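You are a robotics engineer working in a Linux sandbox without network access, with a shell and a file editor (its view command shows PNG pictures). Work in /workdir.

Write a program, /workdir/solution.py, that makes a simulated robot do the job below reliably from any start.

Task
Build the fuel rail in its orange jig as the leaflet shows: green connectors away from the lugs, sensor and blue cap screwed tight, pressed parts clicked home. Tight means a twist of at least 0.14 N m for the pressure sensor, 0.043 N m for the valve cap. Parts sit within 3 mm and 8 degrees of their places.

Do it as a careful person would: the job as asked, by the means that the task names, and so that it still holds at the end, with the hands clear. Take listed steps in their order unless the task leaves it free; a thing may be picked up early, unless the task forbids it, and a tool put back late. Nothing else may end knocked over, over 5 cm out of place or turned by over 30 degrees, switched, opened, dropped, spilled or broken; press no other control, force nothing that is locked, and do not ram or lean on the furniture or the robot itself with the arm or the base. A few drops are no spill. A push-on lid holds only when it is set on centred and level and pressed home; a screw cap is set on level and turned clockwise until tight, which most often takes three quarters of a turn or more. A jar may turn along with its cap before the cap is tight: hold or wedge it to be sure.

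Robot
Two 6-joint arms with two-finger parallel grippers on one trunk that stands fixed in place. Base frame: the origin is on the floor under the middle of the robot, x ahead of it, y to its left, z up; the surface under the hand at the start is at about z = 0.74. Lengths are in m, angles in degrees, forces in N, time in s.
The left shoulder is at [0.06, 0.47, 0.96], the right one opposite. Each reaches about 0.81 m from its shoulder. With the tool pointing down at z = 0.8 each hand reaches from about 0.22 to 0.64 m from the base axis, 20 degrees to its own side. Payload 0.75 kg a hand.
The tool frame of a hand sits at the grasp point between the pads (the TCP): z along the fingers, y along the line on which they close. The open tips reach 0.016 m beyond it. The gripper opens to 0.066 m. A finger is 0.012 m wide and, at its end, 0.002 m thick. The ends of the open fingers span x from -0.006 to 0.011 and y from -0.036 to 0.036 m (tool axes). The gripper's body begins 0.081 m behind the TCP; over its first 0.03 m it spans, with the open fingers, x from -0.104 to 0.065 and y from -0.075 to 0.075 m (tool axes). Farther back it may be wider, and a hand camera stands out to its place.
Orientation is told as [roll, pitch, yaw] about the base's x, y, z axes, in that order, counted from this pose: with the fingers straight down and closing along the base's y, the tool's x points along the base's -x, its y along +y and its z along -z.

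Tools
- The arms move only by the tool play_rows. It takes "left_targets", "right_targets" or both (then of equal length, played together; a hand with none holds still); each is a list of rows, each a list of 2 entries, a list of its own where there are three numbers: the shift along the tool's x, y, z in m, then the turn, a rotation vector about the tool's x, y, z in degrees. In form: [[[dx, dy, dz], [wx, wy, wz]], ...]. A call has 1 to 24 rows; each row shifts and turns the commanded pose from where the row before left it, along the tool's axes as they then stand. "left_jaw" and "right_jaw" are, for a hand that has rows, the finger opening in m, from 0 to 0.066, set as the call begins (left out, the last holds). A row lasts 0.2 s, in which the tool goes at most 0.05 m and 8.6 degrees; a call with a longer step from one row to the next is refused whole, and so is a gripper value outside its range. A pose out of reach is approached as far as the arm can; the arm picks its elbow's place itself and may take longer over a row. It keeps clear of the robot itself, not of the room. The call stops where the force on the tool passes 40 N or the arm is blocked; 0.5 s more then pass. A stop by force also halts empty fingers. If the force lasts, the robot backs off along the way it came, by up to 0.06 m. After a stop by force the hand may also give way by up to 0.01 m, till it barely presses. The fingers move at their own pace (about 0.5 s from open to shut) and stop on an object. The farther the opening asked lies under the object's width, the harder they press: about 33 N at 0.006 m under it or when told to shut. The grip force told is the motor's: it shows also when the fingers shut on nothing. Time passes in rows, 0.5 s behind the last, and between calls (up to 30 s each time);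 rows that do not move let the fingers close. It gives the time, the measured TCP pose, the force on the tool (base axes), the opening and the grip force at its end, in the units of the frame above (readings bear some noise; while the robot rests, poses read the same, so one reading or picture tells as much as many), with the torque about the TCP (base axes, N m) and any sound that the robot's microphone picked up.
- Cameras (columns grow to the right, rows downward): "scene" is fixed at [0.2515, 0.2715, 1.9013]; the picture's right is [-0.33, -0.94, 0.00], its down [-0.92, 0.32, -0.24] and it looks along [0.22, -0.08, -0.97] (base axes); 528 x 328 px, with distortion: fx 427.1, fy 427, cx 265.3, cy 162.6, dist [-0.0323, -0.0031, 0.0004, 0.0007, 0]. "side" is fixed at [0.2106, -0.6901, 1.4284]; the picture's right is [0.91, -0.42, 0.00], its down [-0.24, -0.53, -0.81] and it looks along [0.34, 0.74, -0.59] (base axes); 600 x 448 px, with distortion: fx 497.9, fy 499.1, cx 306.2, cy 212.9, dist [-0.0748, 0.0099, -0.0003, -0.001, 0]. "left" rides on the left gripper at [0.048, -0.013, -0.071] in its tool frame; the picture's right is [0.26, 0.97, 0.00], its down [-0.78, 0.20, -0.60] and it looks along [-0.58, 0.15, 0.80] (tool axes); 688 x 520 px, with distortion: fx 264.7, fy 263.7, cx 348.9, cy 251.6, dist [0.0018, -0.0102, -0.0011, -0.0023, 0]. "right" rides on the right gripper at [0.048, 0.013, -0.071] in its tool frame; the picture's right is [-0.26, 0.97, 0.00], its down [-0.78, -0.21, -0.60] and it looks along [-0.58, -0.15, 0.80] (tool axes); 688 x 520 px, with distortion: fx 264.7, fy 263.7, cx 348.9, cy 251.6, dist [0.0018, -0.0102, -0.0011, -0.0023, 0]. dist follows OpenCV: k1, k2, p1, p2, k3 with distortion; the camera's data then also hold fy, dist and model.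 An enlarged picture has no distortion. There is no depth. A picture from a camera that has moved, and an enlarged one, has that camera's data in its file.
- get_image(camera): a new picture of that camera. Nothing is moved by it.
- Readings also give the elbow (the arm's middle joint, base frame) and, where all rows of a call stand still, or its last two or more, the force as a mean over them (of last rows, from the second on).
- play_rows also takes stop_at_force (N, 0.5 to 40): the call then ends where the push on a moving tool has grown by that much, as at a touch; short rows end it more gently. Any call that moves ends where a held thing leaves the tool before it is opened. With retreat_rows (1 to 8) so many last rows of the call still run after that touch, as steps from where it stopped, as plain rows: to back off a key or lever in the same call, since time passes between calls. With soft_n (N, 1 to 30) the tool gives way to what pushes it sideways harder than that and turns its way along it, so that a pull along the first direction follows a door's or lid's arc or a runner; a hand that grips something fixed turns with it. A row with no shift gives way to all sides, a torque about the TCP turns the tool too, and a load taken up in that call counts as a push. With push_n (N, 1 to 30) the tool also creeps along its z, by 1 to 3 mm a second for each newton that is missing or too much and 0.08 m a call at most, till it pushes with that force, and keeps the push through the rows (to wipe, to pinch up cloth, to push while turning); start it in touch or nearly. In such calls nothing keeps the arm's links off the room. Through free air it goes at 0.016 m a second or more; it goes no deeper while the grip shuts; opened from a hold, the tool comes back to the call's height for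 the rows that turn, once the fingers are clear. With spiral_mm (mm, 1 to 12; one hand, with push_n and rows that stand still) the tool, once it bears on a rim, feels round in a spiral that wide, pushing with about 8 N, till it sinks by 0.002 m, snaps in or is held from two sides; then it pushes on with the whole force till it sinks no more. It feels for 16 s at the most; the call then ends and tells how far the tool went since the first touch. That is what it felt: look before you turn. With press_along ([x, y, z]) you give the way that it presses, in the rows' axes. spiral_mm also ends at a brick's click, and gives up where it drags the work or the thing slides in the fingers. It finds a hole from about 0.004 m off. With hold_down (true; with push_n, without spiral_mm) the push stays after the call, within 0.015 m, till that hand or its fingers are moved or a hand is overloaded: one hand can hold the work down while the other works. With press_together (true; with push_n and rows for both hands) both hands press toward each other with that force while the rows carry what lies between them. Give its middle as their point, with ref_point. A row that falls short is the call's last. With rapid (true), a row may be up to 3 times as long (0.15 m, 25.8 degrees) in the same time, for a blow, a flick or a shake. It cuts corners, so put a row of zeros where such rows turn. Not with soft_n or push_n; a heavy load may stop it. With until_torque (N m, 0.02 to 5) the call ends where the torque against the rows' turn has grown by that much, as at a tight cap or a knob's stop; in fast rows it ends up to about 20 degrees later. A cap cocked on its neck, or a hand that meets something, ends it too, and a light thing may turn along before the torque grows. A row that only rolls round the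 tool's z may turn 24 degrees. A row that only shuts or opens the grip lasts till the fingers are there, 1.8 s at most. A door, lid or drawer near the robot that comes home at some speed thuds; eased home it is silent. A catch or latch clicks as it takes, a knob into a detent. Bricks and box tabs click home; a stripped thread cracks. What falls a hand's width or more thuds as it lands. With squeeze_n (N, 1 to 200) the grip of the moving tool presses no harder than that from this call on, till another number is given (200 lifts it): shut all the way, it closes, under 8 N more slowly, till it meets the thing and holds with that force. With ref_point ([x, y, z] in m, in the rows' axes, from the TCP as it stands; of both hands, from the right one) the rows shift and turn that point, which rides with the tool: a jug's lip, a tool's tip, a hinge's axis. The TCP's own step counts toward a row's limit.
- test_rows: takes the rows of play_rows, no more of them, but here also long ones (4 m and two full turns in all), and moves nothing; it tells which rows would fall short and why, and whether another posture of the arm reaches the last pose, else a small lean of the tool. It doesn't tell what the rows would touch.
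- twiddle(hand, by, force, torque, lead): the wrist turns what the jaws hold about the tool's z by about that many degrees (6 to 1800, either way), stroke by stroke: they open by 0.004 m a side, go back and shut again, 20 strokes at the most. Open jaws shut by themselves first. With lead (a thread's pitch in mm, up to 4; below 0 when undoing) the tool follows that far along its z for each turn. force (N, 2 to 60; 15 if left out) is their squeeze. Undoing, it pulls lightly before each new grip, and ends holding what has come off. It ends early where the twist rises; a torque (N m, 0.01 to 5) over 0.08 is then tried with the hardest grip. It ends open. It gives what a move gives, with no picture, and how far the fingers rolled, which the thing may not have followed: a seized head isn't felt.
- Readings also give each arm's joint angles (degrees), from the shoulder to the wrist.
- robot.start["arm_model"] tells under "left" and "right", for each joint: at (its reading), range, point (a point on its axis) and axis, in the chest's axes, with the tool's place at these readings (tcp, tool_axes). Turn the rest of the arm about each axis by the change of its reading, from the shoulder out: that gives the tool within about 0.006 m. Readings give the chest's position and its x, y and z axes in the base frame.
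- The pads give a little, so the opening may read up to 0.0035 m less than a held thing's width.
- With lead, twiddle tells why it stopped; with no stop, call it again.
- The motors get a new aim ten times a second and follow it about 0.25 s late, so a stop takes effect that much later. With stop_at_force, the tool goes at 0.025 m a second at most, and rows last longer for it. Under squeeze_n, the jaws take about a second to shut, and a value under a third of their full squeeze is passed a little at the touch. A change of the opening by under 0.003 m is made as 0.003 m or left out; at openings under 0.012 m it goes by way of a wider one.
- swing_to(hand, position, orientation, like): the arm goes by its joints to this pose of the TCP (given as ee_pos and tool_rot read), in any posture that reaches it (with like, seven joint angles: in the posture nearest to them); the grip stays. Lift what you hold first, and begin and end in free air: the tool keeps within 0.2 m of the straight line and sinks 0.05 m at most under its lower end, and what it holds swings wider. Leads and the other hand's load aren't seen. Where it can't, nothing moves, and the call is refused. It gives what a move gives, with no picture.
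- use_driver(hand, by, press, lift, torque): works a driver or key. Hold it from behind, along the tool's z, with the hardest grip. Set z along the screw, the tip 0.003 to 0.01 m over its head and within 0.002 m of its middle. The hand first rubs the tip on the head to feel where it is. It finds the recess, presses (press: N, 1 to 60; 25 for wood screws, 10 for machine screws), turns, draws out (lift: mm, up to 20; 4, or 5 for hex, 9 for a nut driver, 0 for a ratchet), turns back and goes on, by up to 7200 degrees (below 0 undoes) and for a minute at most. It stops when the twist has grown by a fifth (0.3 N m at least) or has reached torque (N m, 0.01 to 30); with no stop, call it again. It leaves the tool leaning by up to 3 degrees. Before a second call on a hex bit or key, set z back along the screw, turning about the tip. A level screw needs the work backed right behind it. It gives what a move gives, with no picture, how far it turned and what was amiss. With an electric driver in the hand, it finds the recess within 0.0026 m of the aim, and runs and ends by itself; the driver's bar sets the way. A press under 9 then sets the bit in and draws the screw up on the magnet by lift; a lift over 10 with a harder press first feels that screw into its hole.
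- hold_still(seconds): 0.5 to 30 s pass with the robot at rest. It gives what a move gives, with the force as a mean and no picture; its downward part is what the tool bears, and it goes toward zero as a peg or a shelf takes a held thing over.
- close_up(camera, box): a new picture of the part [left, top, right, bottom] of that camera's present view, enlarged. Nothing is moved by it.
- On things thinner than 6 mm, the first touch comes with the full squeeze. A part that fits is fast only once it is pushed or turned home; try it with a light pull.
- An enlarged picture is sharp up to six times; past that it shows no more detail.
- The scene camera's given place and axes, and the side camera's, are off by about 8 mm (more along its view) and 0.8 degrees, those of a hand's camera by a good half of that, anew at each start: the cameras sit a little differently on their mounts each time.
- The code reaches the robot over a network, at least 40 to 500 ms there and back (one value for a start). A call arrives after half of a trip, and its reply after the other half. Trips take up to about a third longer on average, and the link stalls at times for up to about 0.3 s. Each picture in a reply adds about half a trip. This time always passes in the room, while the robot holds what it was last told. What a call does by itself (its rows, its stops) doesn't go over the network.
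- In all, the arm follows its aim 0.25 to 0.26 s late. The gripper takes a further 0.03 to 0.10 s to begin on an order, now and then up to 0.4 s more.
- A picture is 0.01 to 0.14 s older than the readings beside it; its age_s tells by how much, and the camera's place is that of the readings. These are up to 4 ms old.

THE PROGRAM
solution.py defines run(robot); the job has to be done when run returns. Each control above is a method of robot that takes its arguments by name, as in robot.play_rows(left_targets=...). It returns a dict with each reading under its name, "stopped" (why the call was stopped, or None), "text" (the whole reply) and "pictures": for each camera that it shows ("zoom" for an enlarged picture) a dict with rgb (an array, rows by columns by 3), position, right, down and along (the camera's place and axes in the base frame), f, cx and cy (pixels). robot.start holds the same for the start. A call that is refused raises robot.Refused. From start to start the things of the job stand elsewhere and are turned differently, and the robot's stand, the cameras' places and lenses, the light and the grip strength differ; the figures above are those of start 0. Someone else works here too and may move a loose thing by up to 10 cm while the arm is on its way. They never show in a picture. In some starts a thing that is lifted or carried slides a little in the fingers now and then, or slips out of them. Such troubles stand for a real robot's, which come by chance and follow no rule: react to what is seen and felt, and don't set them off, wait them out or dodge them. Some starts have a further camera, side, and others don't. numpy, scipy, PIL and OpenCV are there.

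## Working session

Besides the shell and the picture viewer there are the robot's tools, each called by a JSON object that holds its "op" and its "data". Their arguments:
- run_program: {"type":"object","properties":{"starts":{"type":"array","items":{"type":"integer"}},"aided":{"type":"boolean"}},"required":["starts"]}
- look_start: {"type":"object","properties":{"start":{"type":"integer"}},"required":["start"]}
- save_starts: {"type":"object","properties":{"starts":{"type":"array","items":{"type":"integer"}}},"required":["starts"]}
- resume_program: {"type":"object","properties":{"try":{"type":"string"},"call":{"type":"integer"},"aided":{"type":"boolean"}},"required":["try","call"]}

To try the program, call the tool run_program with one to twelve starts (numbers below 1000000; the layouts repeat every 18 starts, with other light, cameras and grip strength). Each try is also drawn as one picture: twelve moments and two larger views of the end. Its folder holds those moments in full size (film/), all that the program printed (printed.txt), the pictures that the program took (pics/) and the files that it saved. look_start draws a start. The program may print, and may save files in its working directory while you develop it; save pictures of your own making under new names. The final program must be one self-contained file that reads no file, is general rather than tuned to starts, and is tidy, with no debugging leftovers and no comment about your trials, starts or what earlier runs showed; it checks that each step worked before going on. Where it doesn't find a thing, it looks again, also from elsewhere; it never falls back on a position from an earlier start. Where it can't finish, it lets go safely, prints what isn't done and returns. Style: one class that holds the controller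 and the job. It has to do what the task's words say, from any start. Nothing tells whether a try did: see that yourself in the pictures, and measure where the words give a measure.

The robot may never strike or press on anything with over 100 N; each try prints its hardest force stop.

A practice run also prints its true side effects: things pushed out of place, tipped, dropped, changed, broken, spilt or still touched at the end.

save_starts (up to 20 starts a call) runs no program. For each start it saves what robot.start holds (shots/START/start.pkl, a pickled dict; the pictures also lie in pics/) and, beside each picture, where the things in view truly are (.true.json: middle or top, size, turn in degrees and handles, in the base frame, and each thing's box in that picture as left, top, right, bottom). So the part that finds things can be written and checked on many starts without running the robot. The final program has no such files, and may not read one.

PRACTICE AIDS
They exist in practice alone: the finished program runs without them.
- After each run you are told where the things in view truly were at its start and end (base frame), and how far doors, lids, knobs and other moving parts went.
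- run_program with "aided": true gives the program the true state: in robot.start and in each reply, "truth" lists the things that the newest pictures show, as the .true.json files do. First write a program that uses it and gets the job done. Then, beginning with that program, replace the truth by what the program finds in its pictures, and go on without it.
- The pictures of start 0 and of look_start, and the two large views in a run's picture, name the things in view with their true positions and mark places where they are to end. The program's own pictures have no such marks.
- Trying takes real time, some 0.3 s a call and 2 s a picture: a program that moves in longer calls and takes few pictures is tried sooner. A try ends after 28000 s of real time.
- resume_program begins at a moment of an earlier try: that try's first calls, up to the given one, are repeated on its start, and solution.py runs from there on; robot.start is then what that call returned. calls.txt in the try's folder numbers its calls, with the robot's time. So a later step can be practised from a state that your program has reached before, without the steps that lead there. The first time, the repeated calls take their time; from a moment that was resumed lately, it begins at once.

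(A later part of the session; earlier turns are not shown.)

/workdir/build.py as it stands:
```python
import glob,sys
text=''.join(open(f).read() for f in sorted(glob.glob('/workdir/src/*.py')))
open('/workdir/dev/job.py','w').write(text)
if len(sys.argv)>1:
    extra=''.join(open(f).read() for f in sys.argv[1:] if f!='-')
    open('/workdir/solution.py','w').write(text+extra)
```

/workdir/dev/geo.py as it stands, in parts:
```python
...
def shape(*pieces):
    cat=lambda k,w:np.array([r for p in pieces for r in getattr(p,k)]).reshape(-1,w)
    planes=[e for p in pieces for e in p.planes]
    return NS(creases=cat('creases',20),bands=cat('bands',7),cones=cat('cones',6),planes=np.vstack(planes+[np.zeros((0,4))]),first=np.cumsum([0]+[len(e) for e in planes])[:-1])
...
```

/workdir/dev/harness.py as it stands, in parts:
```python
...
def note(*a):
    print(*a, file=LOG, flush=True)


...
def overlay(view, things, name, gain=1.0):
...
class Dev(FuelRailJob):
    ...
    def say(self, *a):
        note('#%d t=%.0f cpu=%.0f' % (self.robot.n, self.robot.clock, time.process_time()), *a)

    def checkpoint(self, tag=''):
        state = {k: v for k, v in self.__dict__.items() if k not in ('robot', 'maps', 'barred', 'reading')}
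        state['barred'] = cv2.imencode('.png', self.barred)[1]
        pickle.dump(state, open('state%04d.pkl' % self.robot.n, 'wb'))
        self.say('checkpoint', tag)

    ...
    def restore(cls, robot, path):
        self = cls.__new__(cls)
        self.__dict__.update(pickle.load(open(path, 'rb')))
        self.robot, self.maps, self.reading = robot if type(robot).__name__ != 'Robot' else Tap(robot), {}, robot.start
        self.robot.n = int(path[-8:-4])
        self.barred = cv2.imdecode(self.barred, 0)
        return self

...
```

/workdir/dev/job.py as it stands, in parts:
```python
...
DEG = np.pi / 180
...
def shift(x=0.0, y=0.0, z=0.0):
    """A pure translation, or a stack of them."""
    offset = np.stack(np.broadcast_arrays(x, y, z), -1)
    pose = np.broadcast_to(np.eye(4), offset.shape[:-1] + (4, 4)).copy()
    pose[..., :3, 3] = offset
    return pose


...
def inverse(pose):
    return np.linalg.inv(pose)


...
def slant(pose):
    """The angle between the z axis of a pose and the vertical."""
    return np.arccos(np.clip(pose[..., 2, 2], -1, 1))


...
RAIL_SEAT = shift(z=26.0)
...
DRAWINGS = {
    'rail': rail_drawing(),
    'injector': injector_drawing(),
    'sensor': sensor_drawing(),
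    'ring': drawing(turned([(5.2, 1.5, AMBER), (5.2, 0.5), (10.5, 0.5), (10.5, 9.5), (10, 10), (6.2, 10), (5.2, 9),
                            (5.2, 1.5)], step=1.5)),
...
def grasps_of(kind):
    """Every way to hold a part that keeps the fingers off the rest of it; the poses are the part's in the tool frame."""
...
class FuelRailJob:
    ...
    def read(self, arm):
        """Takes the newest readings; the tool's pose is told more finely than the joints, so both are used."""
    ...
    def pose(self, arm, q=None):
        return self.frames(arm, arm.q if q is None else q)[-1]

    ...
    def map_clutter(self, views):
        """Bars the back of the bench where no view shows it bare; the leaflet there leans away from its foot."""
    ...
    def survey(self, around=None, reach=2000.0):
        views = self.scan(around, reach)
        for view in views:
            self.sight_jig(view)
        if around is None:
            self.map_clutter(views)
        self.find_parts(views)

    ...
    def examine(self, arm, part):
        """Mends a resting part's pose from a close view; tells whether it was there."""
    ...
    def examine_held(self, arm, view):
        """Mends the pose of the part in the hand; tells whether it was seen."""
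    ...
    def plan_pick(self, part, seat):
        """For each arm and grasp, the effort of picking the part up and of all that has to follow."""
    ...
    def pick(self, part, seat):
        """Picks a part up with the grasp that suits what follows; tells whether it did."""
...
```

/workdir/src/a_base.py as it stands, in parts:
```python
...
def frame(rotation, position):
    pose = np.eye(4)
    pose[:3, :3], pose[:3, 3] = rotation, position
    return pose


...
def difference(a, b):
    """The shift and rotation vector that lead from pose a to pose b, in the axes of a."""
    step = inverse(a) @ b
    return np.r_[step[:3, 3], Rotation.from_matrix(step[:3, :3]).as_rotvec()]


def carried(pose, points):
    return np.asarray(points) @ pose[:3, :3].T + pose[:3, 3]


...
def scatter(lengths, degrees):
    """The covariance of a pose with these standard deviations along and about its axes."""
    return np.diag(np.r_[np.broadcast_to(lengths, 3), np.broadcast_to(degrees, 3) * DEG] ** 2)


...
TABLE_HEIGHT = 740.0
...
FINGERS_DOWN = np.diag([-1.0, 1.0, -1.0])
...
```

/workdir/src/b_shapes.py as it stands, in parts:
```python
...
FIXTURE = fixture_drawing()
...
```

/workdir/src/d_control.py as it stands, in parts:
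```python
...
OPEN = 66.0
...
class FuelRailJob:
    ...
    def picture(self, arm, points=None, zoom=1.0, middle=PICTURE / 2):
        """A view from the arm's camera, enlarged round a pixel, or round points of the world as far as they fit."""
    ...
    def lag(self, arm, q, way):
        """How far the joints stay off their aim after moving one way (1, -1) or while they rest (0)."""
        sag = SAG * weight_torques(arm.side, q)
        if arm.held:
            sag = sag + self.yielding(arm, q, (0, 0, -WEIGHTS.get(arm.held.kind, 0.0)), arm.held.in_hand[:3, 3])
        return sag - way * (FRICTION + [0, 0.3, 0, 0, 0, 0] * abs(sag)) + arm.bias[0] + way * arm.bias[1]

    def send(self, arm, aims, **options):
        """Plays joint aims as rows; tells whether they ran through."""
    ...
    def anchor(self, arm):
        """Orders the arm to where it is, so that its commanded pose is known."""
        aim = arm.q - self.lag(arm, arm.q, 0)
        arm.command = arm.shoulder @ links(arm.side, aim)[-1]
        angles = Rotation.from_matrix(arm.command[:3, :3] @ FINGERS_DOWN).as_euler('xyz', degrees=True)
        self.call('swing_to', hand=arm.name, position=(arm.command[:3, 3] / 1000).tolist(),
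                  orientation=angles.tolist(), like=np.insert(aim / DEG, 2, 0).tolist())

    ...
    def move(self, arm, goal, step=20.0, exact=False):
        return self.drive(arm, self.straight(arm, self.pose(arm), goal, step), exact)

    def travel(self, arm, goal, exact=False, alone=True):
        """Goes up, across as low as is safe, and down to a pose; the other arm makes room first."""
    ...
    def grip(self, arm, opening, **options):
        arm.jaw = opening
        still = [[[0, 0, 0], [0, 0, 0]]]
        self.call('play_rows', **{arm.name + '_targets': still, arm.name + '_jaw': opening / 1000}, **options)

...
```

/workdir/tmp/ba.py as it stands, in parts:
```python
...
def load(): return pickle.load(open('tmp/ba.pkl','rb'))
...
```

View /workdir/runs/013_start2/film.png

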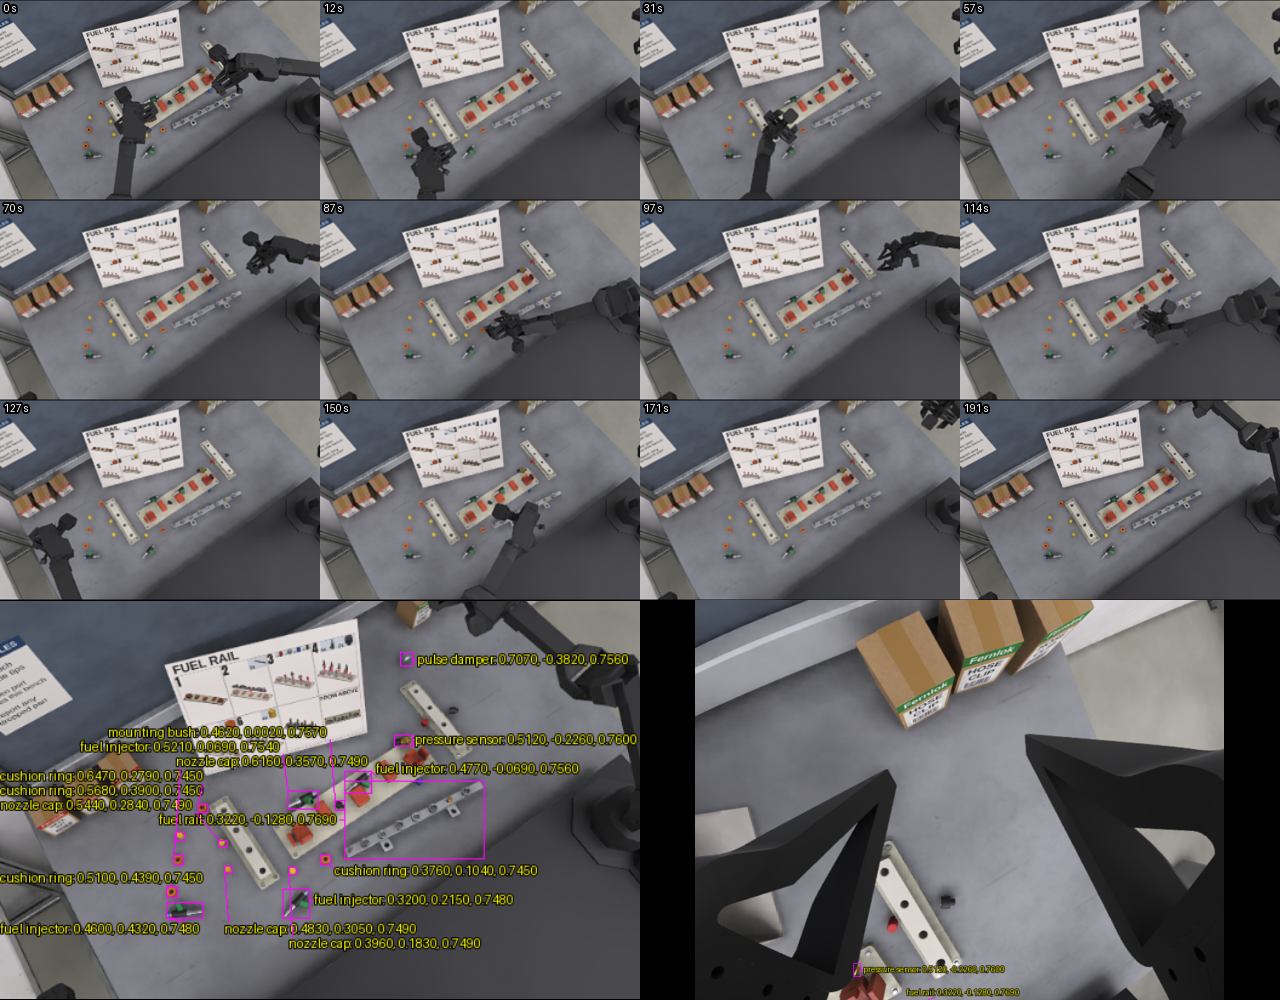

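```bash
cd /workdir && ls start0/pics shots/0 shots/0/pics; python3 -c "
import json
t=json.load(open('shots/0/pics/000_scene.true.json'))
for k in t:
    if k!='things': print(k,t[k])
for th in t['things']: print(th)
" | cut -c1-330
```

```text
shots/0:
pics
start.pkl

shots/0/pics:
000_left.json
000_left.png
000_left.true.json
000_right.json
000_right.png
000_right.true.json
000_scene.json
000_scene.png
000_scene.true.json
000_side.json
000_side.png
000_side.true.json

start0/pics:
000_left.json
000_left.png
000_right.json
000_right.png
000_scene.json
000_scene.png
000_side.json
000_side.png
time_s 0.0
{'name': 'fuel rail', 'centre': [0.651, 0.078, 0.769], 'size': [0.38, 0.051, 0.058], 'yaw': -92.0, 'tilt': 0, 'foot_top_z': [0.74, 0.798], 'box': [223, 95, 351, 144]}
{'name': 'cushion ring', 'centre': [0.419, 0.633, 0.745], 'size': [0.021, 0.02, 0.01], 'yaw': -69.0, 'tilt': 0, 'foot_top_z': [0.74, 0.75], 'box': [116, 253, 125, 262]}
{'name': 'nozzle cap', 'centre': [0.299, 0.193, 0.749], 'size': [0.015, 0.015, 0.018], 'yaw': 174.0, 'tilt': 0, 'foot_top_z': [0.74, 0.758], 'box': [287, 244, 293, 250]}
{'name': 'cushion ring', 'centre': [0.304, 0.501, 0.745], 'size': [0.021, 0.02, 0.01], 'yaw': -59.0, 'tilt': 0, 'foot_top_z': [0.74, 0.75], 'box': [175, 279, 183, 288]}
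{'name': 'nozzle cap', 'centre': [0.716, 0.389, 0.749], 'size': [0.015, 0.015, 0.018], 'yaw': -104.0, 'tilt': 0, 'foot_top_z': [0.74, 0.758], 'box': [173, 126, 179, 133]}
{'name': 'cushion ring', 'centre': [0.407, 0.381, 0.745], 'size': [0.021, 0.02, 0.01], 'yaw': 162.0, 'tilt': 0, 'foot_top_z': [0.74, 0.75]}
{'name': 'nozzle cap', 'centre': [0.467, 0.475, 0.749], 'size': [0.015, 0.015, 0.018], 'yaw': -146.0, 'tilt': 0, 'foot_top_z': [0.74, 0.758], 'box': [168, 218, 174, 225]}
{'name': 'cushion ring', 'centre': [0.358, 0.268, 0.745], 'size': [0.021, 0.02, 0.01], 'yaw': 109.0, 'tilt': 0, 'foot_top_z': [0.74, 0.75], 'box': [252, 231, 260, 239]}
{'name': 'nozzle cap', 'centre': [0.678, 0.458, 0.749], 'size': [0.015, 0.015, 0.018], 'yaw': 116.0, 'tilt': 0, 'foot_top_z': [0.74, 0.758], 'box': [153, 146, 160, 153]}
{'name': 'fuel injector', 'centre': [0.4, 0.186, 0.748], 'size': [0.017, 0.036, 0.078], 'yaw': 147.0, 'tilt': 90, 'foot_top_z': [0.739, 0.757], 'box': [266, 202, 295, 217]}
{'name': 'fuel injector', 'centre': [0.495, 0.054, 0.756], 'size': [0.017, 0.036, 0.078], 'yaw': 116.0, 'tilt': 90, 'foot_top_z': [0.747, 0.765], 'box': [304, 149, 327, 171]}
{'name': 'fuel injector', 'centre': [0.597, 0.461, 0.748], 'size': [0.017, 0.036, 0.078], 'yaw': 35.0, 'tilt': 90, 'foot_top_z': [0.739, 0.757], 'box': [154, 166, 176, 190]}
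{'name': 'fuel injector', 'centre': [0.419, 0.126, 0.748], 'size': [0.017, 0.036, 0.078], 'yaw': -84.0, 'tilt': 90, 'foot_top_z': [0.739, 0.757], 'box': [287, 185, 303, 212]}
{'name': 'pressure sensor', 'centre': [0.621, -0.342, 0.752], 'size': [0.028, 0.024, 0.045], 'yaw': -95.0, 'tilt': 98, 'foot_top_z': [0.736, 0.767], 'box': [417, 73, 428, 89]}
{'name': 'pulse damper', 'centre': [0.577, 0.14, 0.756], 'size': [0.032, 0.032, 0.032], 'yaw': -104.0, 'tilt': 0, 'foot_top_z': [0.74, 0.772], 'box': [268, 139, 280, 151]}
{'name': 'mounting bush', 'centre': [0.612, -0.294, 0.749], 'size': [0.018, 0.018, 0.022], 'yaw': -178.0, 'tilt': 90, 'foot_top_z': [0.74, 0.758], 'box': [405, 85, 413, 93]}
```

```bash
cd /workdir && cat >> dev/harness.py <<'EOF'


def legacy(robot, S):
    """A job restored from the old survey checkpoints."""
    import glob
    job = Dev.restore(robot, sorted(glob.glob('/workdir/runs/013_start%d/state*.pkl' % S))[-1])
    views, _ = pickle.load(open('/workdir/runs/013_start%d/survey.pkl' % S, 'rb'))
    for v in views:
        v.tones = v.tones.astype(np.float32)
    job.map_clutter(views)
    job.parts = [Record(kind=k, drawing=DRAWINGS[k], pose=p, last=None, in_hand=None, fitted=False)
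                 for k, p in pickle.load(open('/workdir/tmp/parts%d.pkl' % S, 'rb'))]
    return job
EOF
cat > tmp/t4.py <<'EOF'
import sys,os,json,time
os.chdir('/workdir/tmp')
exec(open('/workdir/dev/job.py').read()+open('/workdir/dev/harness.py').read())
for k in DRAWINGS:
    t=time.process_time(); g=grasps_of(k)
    print(k,len(g.poses),'%.1fs'%(time.process_time()-t),[(w,e,d,int(g.leans[m].min()/DEG),int(g.leans[m].max()/DEG),len(set(g.leans[m]))) for w,e,d in sorted(set(zip(g.widths.tolist(),g.ends.tolist(),g.drawbacks.tolist()))) for m in [(g.widths==w)&(g.ends==e)&(g.drawbacks==d)]])
SEATS={'rail':shift(),'injector':shift(-46.5,0,21),'sensor':shift(0,0,18),'ring':shift(-46.5,0,76),'nozzle cap':shift(-46.5,0,86),'inlet cap':shift(179,0,43),'valve cap':shift(-93,0,27),'bush':shift(93,25,2),'damper':shift(93,0,14)}
for S in map(int,sys.argv[1:]):
    job=legacy(Record(start=None,n=0),S)
    print('start',S)
    for p in job.parts:
        if p.pose is None: continue
        t=time.process_time()
        c=job.plan_pick(p,RAIL_SEAT@SEATS[p.kind]); g=grasps_of(p.kind)
        a,k=np.unravel_index(c.argmin(),c.shape)
        T=p.pose@inverse(g.poses[k])
        print('  %-10s'%p.kind,p.pose[:3,3].round(),'tilt %.0f'%(slant(p.pose)/DEG),'cost',c.min(1),'arm',a,'w',g.widths[k],'end',g.ends[k],'lean %.0f'%(g.leans[k]/DEG),'db',g.drawbacks[k],'toollean %.0f'%(180-slant(T)/DEG),'%.1fs'%(time.process_time()-t))
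EOF
python3 build.py && python3 tmp/t4.py 0 2
```

```text
rail 816 1.0s [(22, 0, 0, -40, 40, 17), (22, 0, 1, -40, 40, 17)]
injector 2790 6.2s [(9.4, 0, 3, -10, 10, 3), (9.4, 0, 4, -70, 80, 16), (15.6, 0, 0, -170, 180, 36), (15.6, 0, 1, -170, 180, 36), (16.7, 1, 0, -170, 180, 36), (16.7, 1, 1, -170, 180, 36)]
sensor 3696 0.4s [(11.1, 1, 0.5, -170, 180, 18), (11.1, 1, 1.5, -170, 180, 18), (16.6, 0, 0.0, -100, 119, 23), (16.6, 0, 1.0, -100, 119, 23), (27.7, 1, 0.0, -170, 180, 36), (27.7, 1, 1.0, -170, 180, 36)]
ring 1728 0.0s [(21, 0, 0, -170, 180, 36), (21, 0, 1, -170, 180, 36)]
nozzle cap 5184 0.1s [(14.8, 0, 0, -170, 180, 36), (14.8, 0, 1, -170, 180, 36), (14.8, 0, 2, -170, 180, 36), (14.8, 1, 1, -170, 180, 36), (14.8, 1, 2, -170, 180, 36)]
inlet cap 5184 0.1s [(14.9, 0, 0, -170, 180, 36), (14.9, 0, 1, -170, 180, 36), (14.9, 0, 2, -170, 180, 36), (14.9, 1, 1, -170, 180, 36), (14.9, 1, 2, -170, 180, 36)]
valve cap 5184 0.1s [(14.3, 0, 0, -170, 180, 36), (14.3, 0, 1, -170, 180, 36), (14.3, 0, 2, -170, 180, 36), (14.3, 1, 1, -170, 180, 36), (14.3, 1, 2, -170, 180, 36)]
bush 2712 0.2s [(9.8, 1, 0, -170, 180, 20), (9.8, 1, 1, -170, 180, 20), (17.8, 0, 0, -170, 180, 36), (17.8, 0, 1, -170, 180, 36)]
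damper 2640 0.2s [(11, 1, 0, -170, 180, 19), (11, 1, 1, -170, 180, 19), (32, 0, 0, -170, 180, 36), (32, 0, 1, -170, 180, 36)]
start 0
  rail       [ 22. 133.  -0.] tilt 0 cost [3.66  inf] arm 0 w 22 end 0 lean 35 db 0 toollean 35 0.1s
  injector   [ 72. -41.  16.] tilt 89 cost [7.53 4.  ] arm 1 w 16.7 end 1 lean 120 db 0 toollean 31 0.1s
  injector   [-40. -48.   9.] tilt 91 cost [6.05  inf] arm 0 w 15.6 end 0 lean -90 db 0 toollean 2 0.1s
  injector   [-387.   62.    9.] tilt 91 cost [6.03  inf] arm 0 w 15.6 end 0 lean 90 db 0 toollean 1 0.1s
  sensor     [444. 138.  15.] tilt 98 cost [ inf 3.24] arm 1 w 27.7 end 1 lean -90 db 0.0 toollean 8 0.1s
  ring       [-168. -146.   -0.] tilt 0 cost [ 0. inf] arm 0 w 21 end 0 lean 0 db 0 toollean 0 0.1s
  ring       [-533.  -86.    0.] tilt 0 cost [ 0. inf] arm 0 w 21 end 0 lean 0 db 0 toollean 0 0.1s
  ring       [-401. -201.   -0.] tilt 0 cost [0.18  inf] arm 0 w 21 end 0 lean 0 db 0 toollean 0 0.1s
  ring       [-280.  -98.    0.] tilt 0 cost [ 0. inf] arm 0 w 21 end 0 lean 0 db 0 toollean 0 0.1s
  nozzle cap [ -93. -206.   -0.] tilt 0 cost [0.   5.05] arm 0 w 14.8 end 0 lean 0 db 0 toollean 0 0.4s
  nozzle cap [-289.  212.    0.] tilt 0 cost [4.67  inf] arm 0 w 14.8 end 0 lean 30 db 0 toollean 30 0.1s
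  nozzle cap [-358.  173.    0.] tilt 0 cost [1.92  inf] arm 0 w 14.8 end 0 lean 10 db 0 toollean 10 0.2s
  nozzle cap [-375.  -38.    0.] tilt 0 cost [ 0. inf] arm 0 w 14.8 end 0 lean 0 db 0 toollean 0 0.4s
  inlet cap  [159. -57.   0.] tilt 0 cost [6.03 1.42] arm 1 w 14.9 end 0 lean 10 db 0 toollean 10 0.3s
  valve cap  [253. -75.   0.] tilt 0 cost [9.47 3.5 ] arm 1 w 14.3 end 0 lean 0 db 0 toollean 0 0.4s
  bush       [357.  27.   9.] tilt 90 cost [inf 7.8] arm 1 w 9.8 end 1 lean 90 db 0 toollean 4 0.1s
  bush       [395.  96.   9.] tilt 90 cost [inf 7.9] arm 1 w 9.8 end 1 lean 90 db 0 toollean 1 0.1s
  damper     [-40.  72.  -1.] tilt 0 cost [4.35  inf] arm 0 w 32 end 0 lean 20 db 0 toollean 20 0.1s
start 2
  rail       [  80. -119.   -0.] tilt 0 cost [4.66 0.13] arm 1 w 22 end 0 lean 0 db 0 toollean 0 0.2s
  injector   [-80.  72.   3.] tilt 81 cost [8.96  inf] arm 0 w 15.6 end 0 lean 60 db 0 toollean 22 0.1s
  injector   [57. 36. 17.] tilt 90 cost [ inf 5.65] arm 1 w 16.7 end 1 lean -100 db 0 toollean 10 0.1s
  injector   [-521.   15.    8.] tilt 91 cost [4.13  inf] arm 0 w 16.7 end 1 lean -100 db 0 toollean 9 0.1s
  injector   [-229. -117.    8.] tilt 89 cost [4.22  inf] arm 0 w 16.7 end 1 lean -100 db 0 toollean 11 0.1s
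  sensor     [193.  45.  27.] tilt 110 cost [ inf 6.29] arm 1 w 16.6 end 0 lean 110 db 0.0 toollean 3 0.1s
  ring       [-440.  113.   -0.] tilt 0 cost [3.14  inf] arm 0 w 21 end 0 lean -10 db 0 toollean 10 0.1s
  ring       [-153.  -79.   -0.] tilt 0 cost [3.13 7.22] arm 0 w 21 end 0 lean -10 db 0 toollean 10 0.1s
  ring       [-329.  192.   -0.] tilt 0 cost [6.15  inf] arm 0 w 21 end 0 lean -10 db 0 toollean 10 0.1s
  ring       [-489.   55.    0.] tilt 0 cost [3.13  inf] arm 0 w 21 end 0 lean -10 db 0 toollean 10 0.1s
  nozzle cap [-407.  161.   -0.] tilt 0 cost [4.18  inf] arm 0 w 14.8 end 0 lean 20 db 0 toollean 20 0.2s
  nozzle cap [-233.  -59.    0.] tilt 0 cost [ 4.28 12.74] arm 0 w 14.8 end 0 lean 20 db 0 toollean 20 0.2s
  nozzle cap [-334.   89.   -0.] tilt 0 cost [4.23  inf] arm 0 w 14.8 end 0 lean 20 db 0 toollean 20 0.2s
  nozzle cap [-355.   28.    0.] tilt 0 cost [4.26  inf] arm 0 w 14.8 end 0 lean 20 db 0 toollean 20 0.2s
  inlet cap  [257.  69.  -0.] tilt 0 cost [ inf 1.91] arm 1 w 14.9 end 0 lean 0 db 0 toollean 0 0.3s
  valve cap  [147. -51.  -0.] tilt 0 cost [ inf 4.57] arm 1 w 14.3 end 0 lean 0 db 0 toollean 0 0.3s
  bush       [-46.  -2.  18.] tilt 92 cost [3.22 6.6 ] arm 0 w 9.8 end 1 lean 90 db 0 toollean 16 0.1s
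  bush       [353.  49.   9.] tilt 91 cost [ inf 6.02] arm 1 w 17.8 end 0 lean 90 db 0 toollean 1 0.1s
  damper     [333. 269.  16.] tilt 90 cost [inf 6.9] arm 1 w 32 end 0 lean -70 db 0 toollean 20 0.1s
```

```bash
cd /workdir && cat > dev/exp5.py <<'EOF'


def state(job, arm, tag, goal=None):
    r = job.reading
    T = job.pose(arm)
    extra = ''
    if goal is not None:
        extra = 'miss %s %s' % (carried(T, (0, 0, 11)) - carried(goal, (0, 0, 11)), goal[:3, :3] @ difference(goal, T)[3:] / DEG)
    job.say(tag, 'tcp', T[:3, 3], 'open %.1f' % arm.opening, 'ff', r[arm.name + '_finger_force'], 'F', r[arm.name + '_wrist_force'], 'T', r[arm.name + '_torque'], extra)


class X(Dev):
    shots = 0

    def follow(self, view, shape, pose, doubt, blockers):
        fit = super().follow(view, shape, pose, doubt, blockers)
        d = difference(pose, fit.pose)
        self.shots += 1
        name = 'f%04d_%d.png' % (self.robot.n, self.shots)
        overlay(view, [(shape, fit.pose)], name)
        self.say('follow', name, 'merit %.2f' % fit.merit, 'moved', carried(fit.pose, shape.middle) - carried(pose, shape.middle), pose[:3, :3] @ d[3:] / DEG)
        return fit


def trial(robot):
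    job = legacy(robot, 0)
    job.__class__ = X
    rail = job.parts[0]
    ok = job.pick(rail, RAIL_SEAT)
    arm = job.arms[0]
    state(job, arm, 'picked %s' % ok)
    job.checkpoint('rail picked')
    if not ok:
        return
    v = job.picture(arm)
    job.examine_held(arm, v)
    job.say('rail now', (job.pose(arm) @ rail.in_hand)[:3].ravel())
    goal = RAIL_SEAT @ inverse(rail.in_hand)
    job.travel(arm, shift(z=25) @ goal, True)
    state(job, arm, 'hover', shift(z=25) @ goal)
    v = job.picture(arm)
    job.examine_held(arm, v)
    job.follow(v, FIXTURE, np.eye(4), scatter(1, 0.2), [(rail.drawing, job.pose(arm) @ rail.in_hand)])
    job.checkpoint('hover')
    goal = RAIL_SEAT @ inverse(rail.in_hand)
    for h in (16, 10, 5, 2, 0, -1.5):
        job.move(arm, shift(z=h) @ goal, 3, h > 3)
        state(job, arm, 'down %s' % h, goal)
    v = job.picture(arm)
    job.examine_held(arm, v)
    job.say('rail now', (job.pose(arm) @ rail.in_hand)[:3].ravel())
    job.grip(arm, 34)
    state(job, arm, 'opened', goal)
    arm.held, rail.pose = None, RAIL_SEAT
    job.move(arm, job.pose(arm) @ shift(z=-50), 15)
    job.grip(arm, OPEN)
    job.examine(arm, rail)
    job.say('rail now', rail.pose[:3].ravel())
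    job.checkpoint('seated')
EOF
python3 build.py dev/harness.py dev/exp5.py
```

```text
(no output)
```

{"op": "resume_program", "data": {"try": "runs/013_start0", "call": 111}}

```text
start 0: the program ran to its end; ended at 256 s after 21 calls; force stops 8, the hardest at 40 N; side effects: none; picture: runs/015_start0/film.png
truly, at the start (base frame, m): fuel rail middle [0.651, 0.078, 0.769], turned -92.0 degrees; cushion ring middle [0.419, 0.633, 0.745], turned -69.0 degrees; nozzle cap middle [0.299, 0.193, 0.749], turned 174.0 degrees; cushion ring middle [0.304, 0.501, 0.745], turned -59.0 degrees; nozzle cap middle [0.716, 0.389, 0.749], turned -104.0 degrees; cushion ring middle [0.407, 0.381, 0.745], turned 162.0 degrees; nozzle cap middle [0.467, 0.475, 0.749], turned -146.0 degrees; cushion ring middle [0.358, 0.268, 0.745], turned 109.0 degrees; nozzle cap middle [0.678, 0.458, 0.749], turned 116.0 degrees; fuel injector middle [0.4, 0.186, 0.748], turned 147.0 degrees; fuel injector middle [0.495, 0.054, 0.756], turned 116.0 degrees; fuel injector middle [0.597, 0.461, 0.748], turned 35.0 degrees; fuel injector middle [0.419, 0.126, 0.748], turned -84.0 degrees; pressure sensor middle [0.621, -0.342, 0.752], turned -95.0 degrees; pulse damper middle [0.577, 0.14, 0.756], turned -104.0 degrees; mounting bush middle [0.612, -0.294, 0.749], turned -178.0 degrees
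truly, at the end (base frame, m): fuel rail middle [0.639, 0.087, 0.769], turned -89.0 degrees; cushion ring middle [0.419, 0.633, 0.745], turned -69.0 degrees; nozzle cap middle [0.299, 0.193, 0.749], turned 174.0 degrees; cushion ring middle [0.304, 0.501, 0.745], turned -59.0 degrees; nozzle cap middle [0.716, 0.389, 0.749], turned -104.0 degrees; cushion ring middle [0.407, 0.381, 0.745], turned 162.0 degrees; nozzle cap middle [0.467, 0.475, 0.749], turned -146.0 degrees; cushion ring middle [0.358, 0.268, 0.745], turned 109.0 degrees; nozzle cap middle [0.678, 0.458, 0.749], turned 116.0 degrees; fuel injector middle [0.4, 0.186, 0.748], turned 147.0 degrees; fuel injector middle [0.495, 0.054, 0.756], turned 116.0 degrees; fuel injector middle [0.597, 0.461, 0.748], turned 35.0 degrees; fuel injector middle [0.419, 0.126, 0.748], turned -84.0 degrees; pressure sensor middle [0.621, -0.342, 0.752], turned -95.0 degrees; pulse damper middle [0.577, 0.14, 0.756], turned -104.0 degrees; mounting bush middle [0.612, -0.294, 0.749], turned -178.0 degrees
```

```bash
cd /workdir/runs/015_start0 && cat log.txt | cut -c1-420; ls
```

```text
#115 t=230 cpu=2 follow f0115_1.png merit 0.74 moved [-0.    0.05  0.59] [-0.11 -0.06 -0.09]
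   #118 play_rows: stopped in row 5 (left hand): the force on the tool passed its limit at 40 N (the readings are from after the stop); the commanded pose is now the measured one
#118 t=237 cpu=2 picked True tcp [ 16.36 125.6   40.44] open 20.8 ff 32.6 F [12.4, -10.7, 0.6] T [0.2, 0.35, 0.11] 
#118 t=237 cpu=2 checkpoint rail picked
#119 t=237 cpu=3 follow f0119_2.png merit 0.74 moved [-0.61 -0.68 -0.04] [ 1.36 -1.36  1.88]
#119 t=237 cpu=3 rail now [  1.     0.    -0.    16.79  -0.     1.     0.   127.37   0.    -0.     1.     0.33]
   #120 play_rows: stopped in row 3 (left hand): the force on the tool passed its limit at 40 N (the readings are from after the stop); the commanded pose is now the measured one
#120 t=239 cpu=3 hover tcp [ 14.91 123.42  40.94] open 20.8 ff 32.8 F [-7.2, 7.2, -0.1] T [-0.04, -0.02, 0.04] miss [ 15.24 125.18 -50.26] [-0.87  0.48  0.2 ]
#121 t=239 cpu=3 follow f0121_3.png merit 0.75 moved [-0.07 -0.11  0.28] [ 0.95 -0.56  0.18]
#121 t=239 cpu=3 follow f0121_4.png merit 0.00 moved [0. 0. 0.] [0. 0. 0.]
#121 t=239 cpu=3 checkpoint hover
   #122 play_rows: stopped in row 3 (left hand): the force on the tool passed its limit at 40 N (the readings are from after the stop); the commanded pose is now the measured one
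#122 t=242 cpu=3 down 16 tcp [ 14.14 122.39  40.42] open 20.8 ff 33.0 F [-6.1, 4.7, 0.6] T [-0.18, 0.09, -0.11] miss [ 14.47 124.08 -25.59] [ 0.57 -0.35  0.26]
   #123 play_rows: stopped in row 4 (left hand): the force on the tool passed its limit at 40 N (the readings are from after the stop); the commanded pose is now the measured one
#123 t=243 cpu=3 down 10 tcp [ 14.09 121.91  40.32] open 20.8 ff 33.1 F [-3.3, 2.0, 1.1] T [-0.17, -0.03, -0.11] miss [ 14.45 123.65 -25.65] [ 0.94 -0.46  0.14]
   #124 play_rows: stopped in row 4 (left hand): the force on the tool passed its limit at 40 N (the readings are from after the stop); the commanded pose is now the measured one
#124 t=245 cpu=3 down 5 tcp [ 13.17 120.55  41.21] open 20.8 ff 33.4 F [-24.9, 20.2, 1.6] T [-0.18, -0.25, -0.09] miss [ 13.49 122.25 -24.79] [ 0.63 -0.36  0.32]
   #125 play_rows: stopped in row 4 (left hand): the force on the tool passed its limit at 40 N (the readings are from after the stop); the commanded pose is now the measured one
#125 t=246 cpu=3 down 2 tcp [ 14.04 121.33  40.39] open 20.8 ff 33.0 F [5.4, -4.9, -0.1] T [0.13, 0.24, 0.06] miss [ 14.37 123.14 -25.54] [ 1.36 -0.38  0.22]
   #126 play_rows: stopped in row 4 (left hand): the force on the tool passed its limit at 40 N (the readings are from after the stop); the commanded pose is now the measured one
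#126 t=248 cpu=3 down 0 tcp [ 13.84 120.52  40.41] open 20.8 ff 33.2 F [-8.9, 7.0, -0.1] T [-0.08, -0.21, -0.1] miss [ 14.2  122.38 -25.48] [ 1.65 -0.47  0.11]
   #127 play_rows: stopped in row 4 (left hand): the force on the tool passed its limit at 40 N (the readings are from after the stop); the commanded pose is now the measured one
#127 t=250 cpu=3 down -1.5 tcp [ 13.15 118.47  40.91] open 20.8 ff 32.9 F [-24.2, 19.5, 1.3] T [-0.18, -0.23, -0.15] miss [ 13.48 120.27 -25.03] [ 1.27 -0.39  0.29]
#128 t=250 cpu=3 follow f0128_5.png merit 0.74 moved [-0.05  0.06 -0.34] [-1.22  0.5   0.35]
#128 t=250 cpu=3 rail now [  1.    -0.01   0.    13.48   0.01   1.    -0.   120.39  -0.     0.     1.     0.82]
#129 t=251 cpu=4 opened tcp [ 14.12 119.75  43.17] open 33.6 ff 0.0 F [-18.8, 14.9, 3.3] T [-0.17, -0.07, -0.04] miss [ 14.48 121.59 -22.74] [ 1.48 -0.6   0.34]
#132 t=255 cpu=4 follow f0132_6.png merit 0.00 moved [0. 0. 0.] [0. 0. 0.]
#132 t=255 cpu=4 rail now [ 1.  0.  0.  0.  0.  1.  0.  0.  0.  0.  1. 26.]
#132 t=255 cpu=4 checkpoint seated
calls.txt
f0115_1.png
f0119_2.png
f0121_3.png
f0121_4.png
f0128_5.png
f0132_6.png
film
film.png
log.txt
pics
printed.txt
solution.py
state0118.pkl
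state0121.pkl
state0132.pkl
tape.pkl
```

```bash
cd /workdir && cat > tmp/tape.py <<'EOF'
import pickle,sys,numpy as np
np.set_printoptions(precision=2, suppress=True, linewidth=200)
def tape(d):
    f=open('/workdir/runs/%s/tape.pkl'%d,'rb')
    while True:
        try: yield pickle.load(f)
        except EOFError: return
if __name__=='__main__':
    arm=sys.argv[2]
    for i,(n,k,r) in enumerate(tape(sys.argv[1])):
        if n=='close_up': continue
        print(i,n,len(k.get(arm+'_targets',[])),'q',np.delete(r[arm+'_joint angles'],2),'F',r[arm+'_wrist_force'],r.get('stopped') and 'STOP')
EOF
python3 tmp/tape.py 015_start0 left; cat tmp/an6.py | head -60
```

```text
0 start 0 q [-35.9 -28.5 126.3  -2.5  82.2 -36.9] F [0.7, -1.1, 0.5] None
1 play_rows 0 q [-35.9 -28.5 126.3  -2.5  82.2 -36.9] F [0.6, 0.4, 0.1] None
2 play_rows 13 q [ 13.4  25.1  80.8 -15.2  54.    7.7] F [-15.8, 4.0, -0.7] None
3 play_rows 12 q [ 39.6  54.1  56.  -21.6  38.4  31.2] F [-8.7, 6.6, -0.4] None
5 play_rows 10 q [ 38.3  66.   40.1 -19.1  42.   27.8] F [2.6, -2.4, -1.0] None
6 play_rows 1 q [ 38.3  66.   40.1 -19.2  41.9  27.6] F [1.5, -1.5, -1.1] None
7 play_rows 5 q [ 38.3  65.6  40.  -18.4  44.3  26.7] F [12.4, -10.7, 0.6] STOP
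9 play_rows 14 q [ 38.3  65.4  40.  -18.3  45.4  26.6] F [-7.2, 7.2, -0.1] STOP
11 play_rows 17 q [ 38.3  64.5  42.2 -18.9  43.6  27.2] F [-6.1, 4.7, 0.6] STOP
12 play_rows 24 q [ 38.4  64.1  43.3 -19.3  42.7  27.6] F [-3.3, 2.0, 1.1] STOP
13 play_rows 24 q [ 38.4  63.7  43.7 -19.2  42.9  27.7] F [-24.9, 20.2, 1.6] STOP
14 play_rows 23 q [ 38.5  63.7  44.1 -20.1  42.   28.4] F [5.4, -4.9, -0.1] STOP
15 play_rows 23 q [ 38.5  63.2  45.2 -20.5  41.2  28.8] F [-8.9, 7.0, -0.1] STOP
16 play_rows 23 q [ 38.6  62.8  45.8 -20.4  41.4  28.9] F [-24.2, 19.5, 1.3] STOP
18 play_rows 1 q [ 38.6  62.9  45.3 -20.3  41.5  28.9] F [-18.8, 14.9, 3.3] None
19 play_rows 7 q [ 39.7  51.   58.5 -22.9  38.8  32.3] F [-7.0, 7.0, -3.6] None
20 play_rows 1 q [ 39.7  50.9  58.5 -22.6  38.5  32. ] F [10.7, -10.0, -2.7] None
import sys,pickle;sys.path.insert(0,'/workdir/dev')
from job import *
np.set_printoptions(precision=2,suppress=True,linewidth=200)
D=pickle.load(open('runs/010_start0/prec.pkl','rb'));R=[]
for side,k,q0,q,qe,bias in D:
    way=np.clip((q-q0)/(0.03*DEG),-1,1);w=weight_torques(side,q);sag=SAG*w
    lag=sag-way*(FRICTION+[0,.3,0,0,0,0]*abs(sag))+bias[0]+way*bias[1]
    R.append(np.r_[side,k,(q-q0)/DEG,(qe-q+lag)/DEG,w,(qe-q)/DEG,q/DEG])
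R=np.array(R)
im=np.full((900,1500,3),255,np.uint8)
def plot(i,j,x,y,t,c):
    x0,y0=j*250+10,i*300+10;cv2.rectangle(im,(x0,y0),(x0+230,y0+270),(0,0,0))
    for a,b,cc,s in zip(x,y,c,R[:,0]): cv2.circle(im,(int(x0+230*(a-x.min())/np.ptp(x)),int(y0+270-270*(b-y.min())/np.ptp(y))),3,cc,-1 if s>0 else 1)
    cv2.putText(im,'%s x%.1f..%.1f y%.2f..%.2f'%(t,x.min(),x.max(),y.min(),y.max()),(x0,y0+284),0,0.36,(0,0,0))
for j in range(6):
    c=[(0,0,255) if m>.3 else (255,0,0) if m<-.3 else (0,170,0) for m in R[:,2+j]]
    plot(0,j,R[:,14+j]+1e-6*np.random.rand(len(R)),R[:,8+j],'g-lag',c);plot(1,j,np.clip(R[:,2+j],-3,3),R[:,8+j],'mv-lag',c);plot(2,j,np.arange(len(R)),R[:,20+j],'err',c)
cv2.imwrite('tmp/a.png',im)
```

View /workdir/runs/015_start0/f0119_2.png

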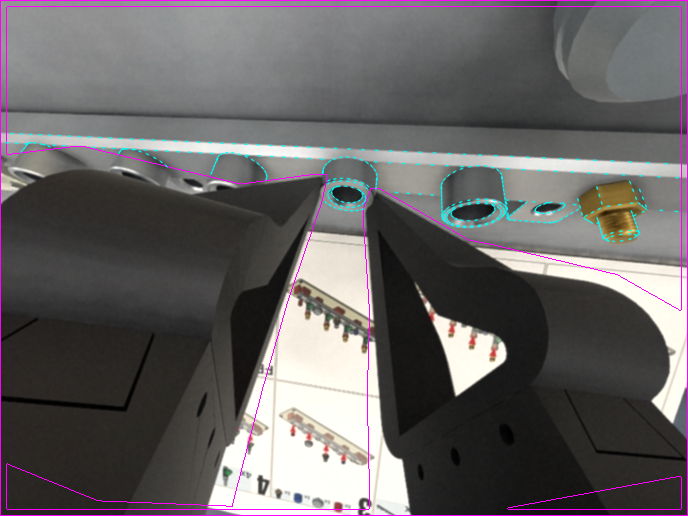

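```bash
cd /workdir && python3 - <<'EOF'
s=open('dev/exp5.py').read()
i=s.index('def trial')
open('dev/common.py','w').write(s[:i])
EOF
cat > dev/exp6.py <<'EOF'


def trial(robot):
    job = X.restore(robot, '/workdir/runs/015_start0/state0118.pkl')
    arm = job.arms[0]
    job.anchor(arm)
    data = []

    def go(arm, q, way, rows=5, tag=''):
        q0 = arm.q.copy()
        aims = [q0 + (q - q0) * (k + 1) / rows - job.lag(arm, q, way) for k in range(rows)]
        ok = job.send(arm, aims)
        F = np.array(job.reading[arm.name + '_wrist_force'])
        data.append((arm.side, arm.held is not None, q0, arm.q.copy(), aims[-1], ok, F, np.array(job.reading[arm.name + '_torque']), way))
        if tag:
            note(tag, ok, 'q', arm.q / DEG, 'lag', ((arm.q - aims[-1]) / DEG)[[1, 2, 4]], 'F', F, '%.0f' % np.linalg.norm(F))
        return ok
    q = arm.q + np.array([0, -12, 0, 0, 12, 0]) * DEG
    go(arm, q, np.array([0, -1, -0.7, 0, 1, 0]), 12, 'lift')
    for e in (46, 52, 58, 66, 74):
        q = arm.q.copy()
        d = e * DEG - q[2]
        q[1] -= d * 0.7
        go(arm, q, np.array([0, -1, -0.7, 0, 0, 0]), 6, 'up')
        q[2] += d
        go(arm, q, np.array([0, 0.5, 1, 0, 0, 0]), 6, 'in')
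    for arm in job.arms:
        if arm.held is None:
            job.travel(arm, job.base @ frame(FINGERS_DOWN, (400, -470, TABLE_HEIGHT + 200)), alone=False)
        base = arm.q.copy()
        for e in (74, 62, 54, 48, 43, 38):
            q = base.copy()
            q[2] = e * DEG
            q[1] = (78 - 0.5 * e - 11) * DEG
            q[4] = (145 * DEG - q[1] - q[2])
            way = np.sign(q - arm.q)
            go(arm, q, way, 8, 'to %d' % e)
            for s2, s3 in ((-1, -1), (-1, 1), (1, 1), (1, -1)):
                way = np.array([0, s2, s3, 0, 0, 0])
                go(arm, arm.q + way * 1.5 * DEG, way, 4, '   %d %d' % (s2, s3))
        if arm.held:
            for e in (46, 52, 58):
                q = arm.q.copy()
                d = e * DEG - q[2]
                q[1] -= d * 0.7
                go(arm, q, np.array([0, -1, -0.7, 0, 0, 0]), 6)
                q[2] += d
                go(arm, q, np.array([0, 0.5, 1, 0, 0, 0]), 6)
    pickle.dump(data, open('fric.pkl', 'wb'))
EOF
python3 build.py dev/harness.py dev/common.py dev/exp6.py
```

```text
(no output)
```

{"op": "resume_program", "data": {"try": "runs/015_start0", "call": 118}}

```text
start 0: the program ran to its end; ended at 386 s after 79 calls; force stops 23, the hardest at 40 N; side effects: rail tube is still touched; picture: runs/016_start0/film.png
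truly, at the start (base frame, m): fuel rail middle [0.651, 0.078, 0.769], turned -92.0 degrees; cushion ring middle [0.419, 0.633, 0.745], turned -69.0 degrees; nozzle cap middle [0.299, 0.193, 0.749], turned 174.0 degrees; cushion ring middle [0.304, 0.501, 0.745], turned -59.0 degrees; nozzle cap middle [0.716, 0.389, 0.749], turned -104.0 degrees; cushion ring middle [0.407, 0.381, 0.745], turned 162.0 degrees; nozzle cap middle [0.467, 0.475, 0.749], turned -146.0 degrees; cushion ring middle [0.358, 0.268, 0.745], turned 109.0 degrees; nozzle cap middle [0.678, 0.458, 0.749], turned 116.0 degrees; fuel injector middle [0.4, 0.186, 0.748], turned 147.0 degrees; fuel injector middle [0.495, 0.054, 0.756], turned 116.0 degrees; fuel injector middle [0.597, 0.461, 0.748], turned 35.0 degrees; fuel injector middle [0.419, 0.126, 0.748], turned -84.0 degrees; pressure sensor middle [0.621, -0.342, 0.752], turned -95.0 degrees; pulse damper middle [0.577, 0.14, 0.756], turned -104.0 degrees; mounting bush middle [0.612, -0.294, 0.749], turned -178.0 degrees
truly, at the end (base frame, m): fuel rail middle [0.632, 0.118, 0.898], turned -86.0 degrees; cushion ring middle [0.419, 0.633, 0.745], turned -69.0 degrees; nozzle cap middle [0.299, 0.193, 0.749], turned 174.0 degrees; cushion ring middle [0.304, 0.501, 0.745], turned -59.0 degrees; nozzle cap middle [0.716, 0.389, 0.749], turned -104.0 degrees; cushion ring middle [0.407, 0.381, 0.745], turned 162.0 degrees; nozzle cap middle [0.467, 0.475, 0.749], turned -146.0 degrees; cushion ring middle [0.358, 0.268, 0.745], turned 109.0 degrees; nozzle cap middle [0.678, 0.458, 0.749], turned 116.0 degrees; fuel injector middle [0.4, 0.186, 0.748], turned 147.0 degrees; fuel injector middle [0.495, 0.054, 0.756], turned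 116.0 degrees; fuel injector middle [0.597, 0.461, 0.748], turned 35.0 degrees; fuel injector middle [0.419, 0.126, 0.748], turned -84.0 degrees; pressure sensor middle [0.621, -0.342, 0.752], turned -95.0 degrees; pulse damper middle [0.534, 0.157, 0.762], turned -40.0 degrees; mounting bush middle [0.612, -0.294, 0.749], turned -178.0 degrees
```

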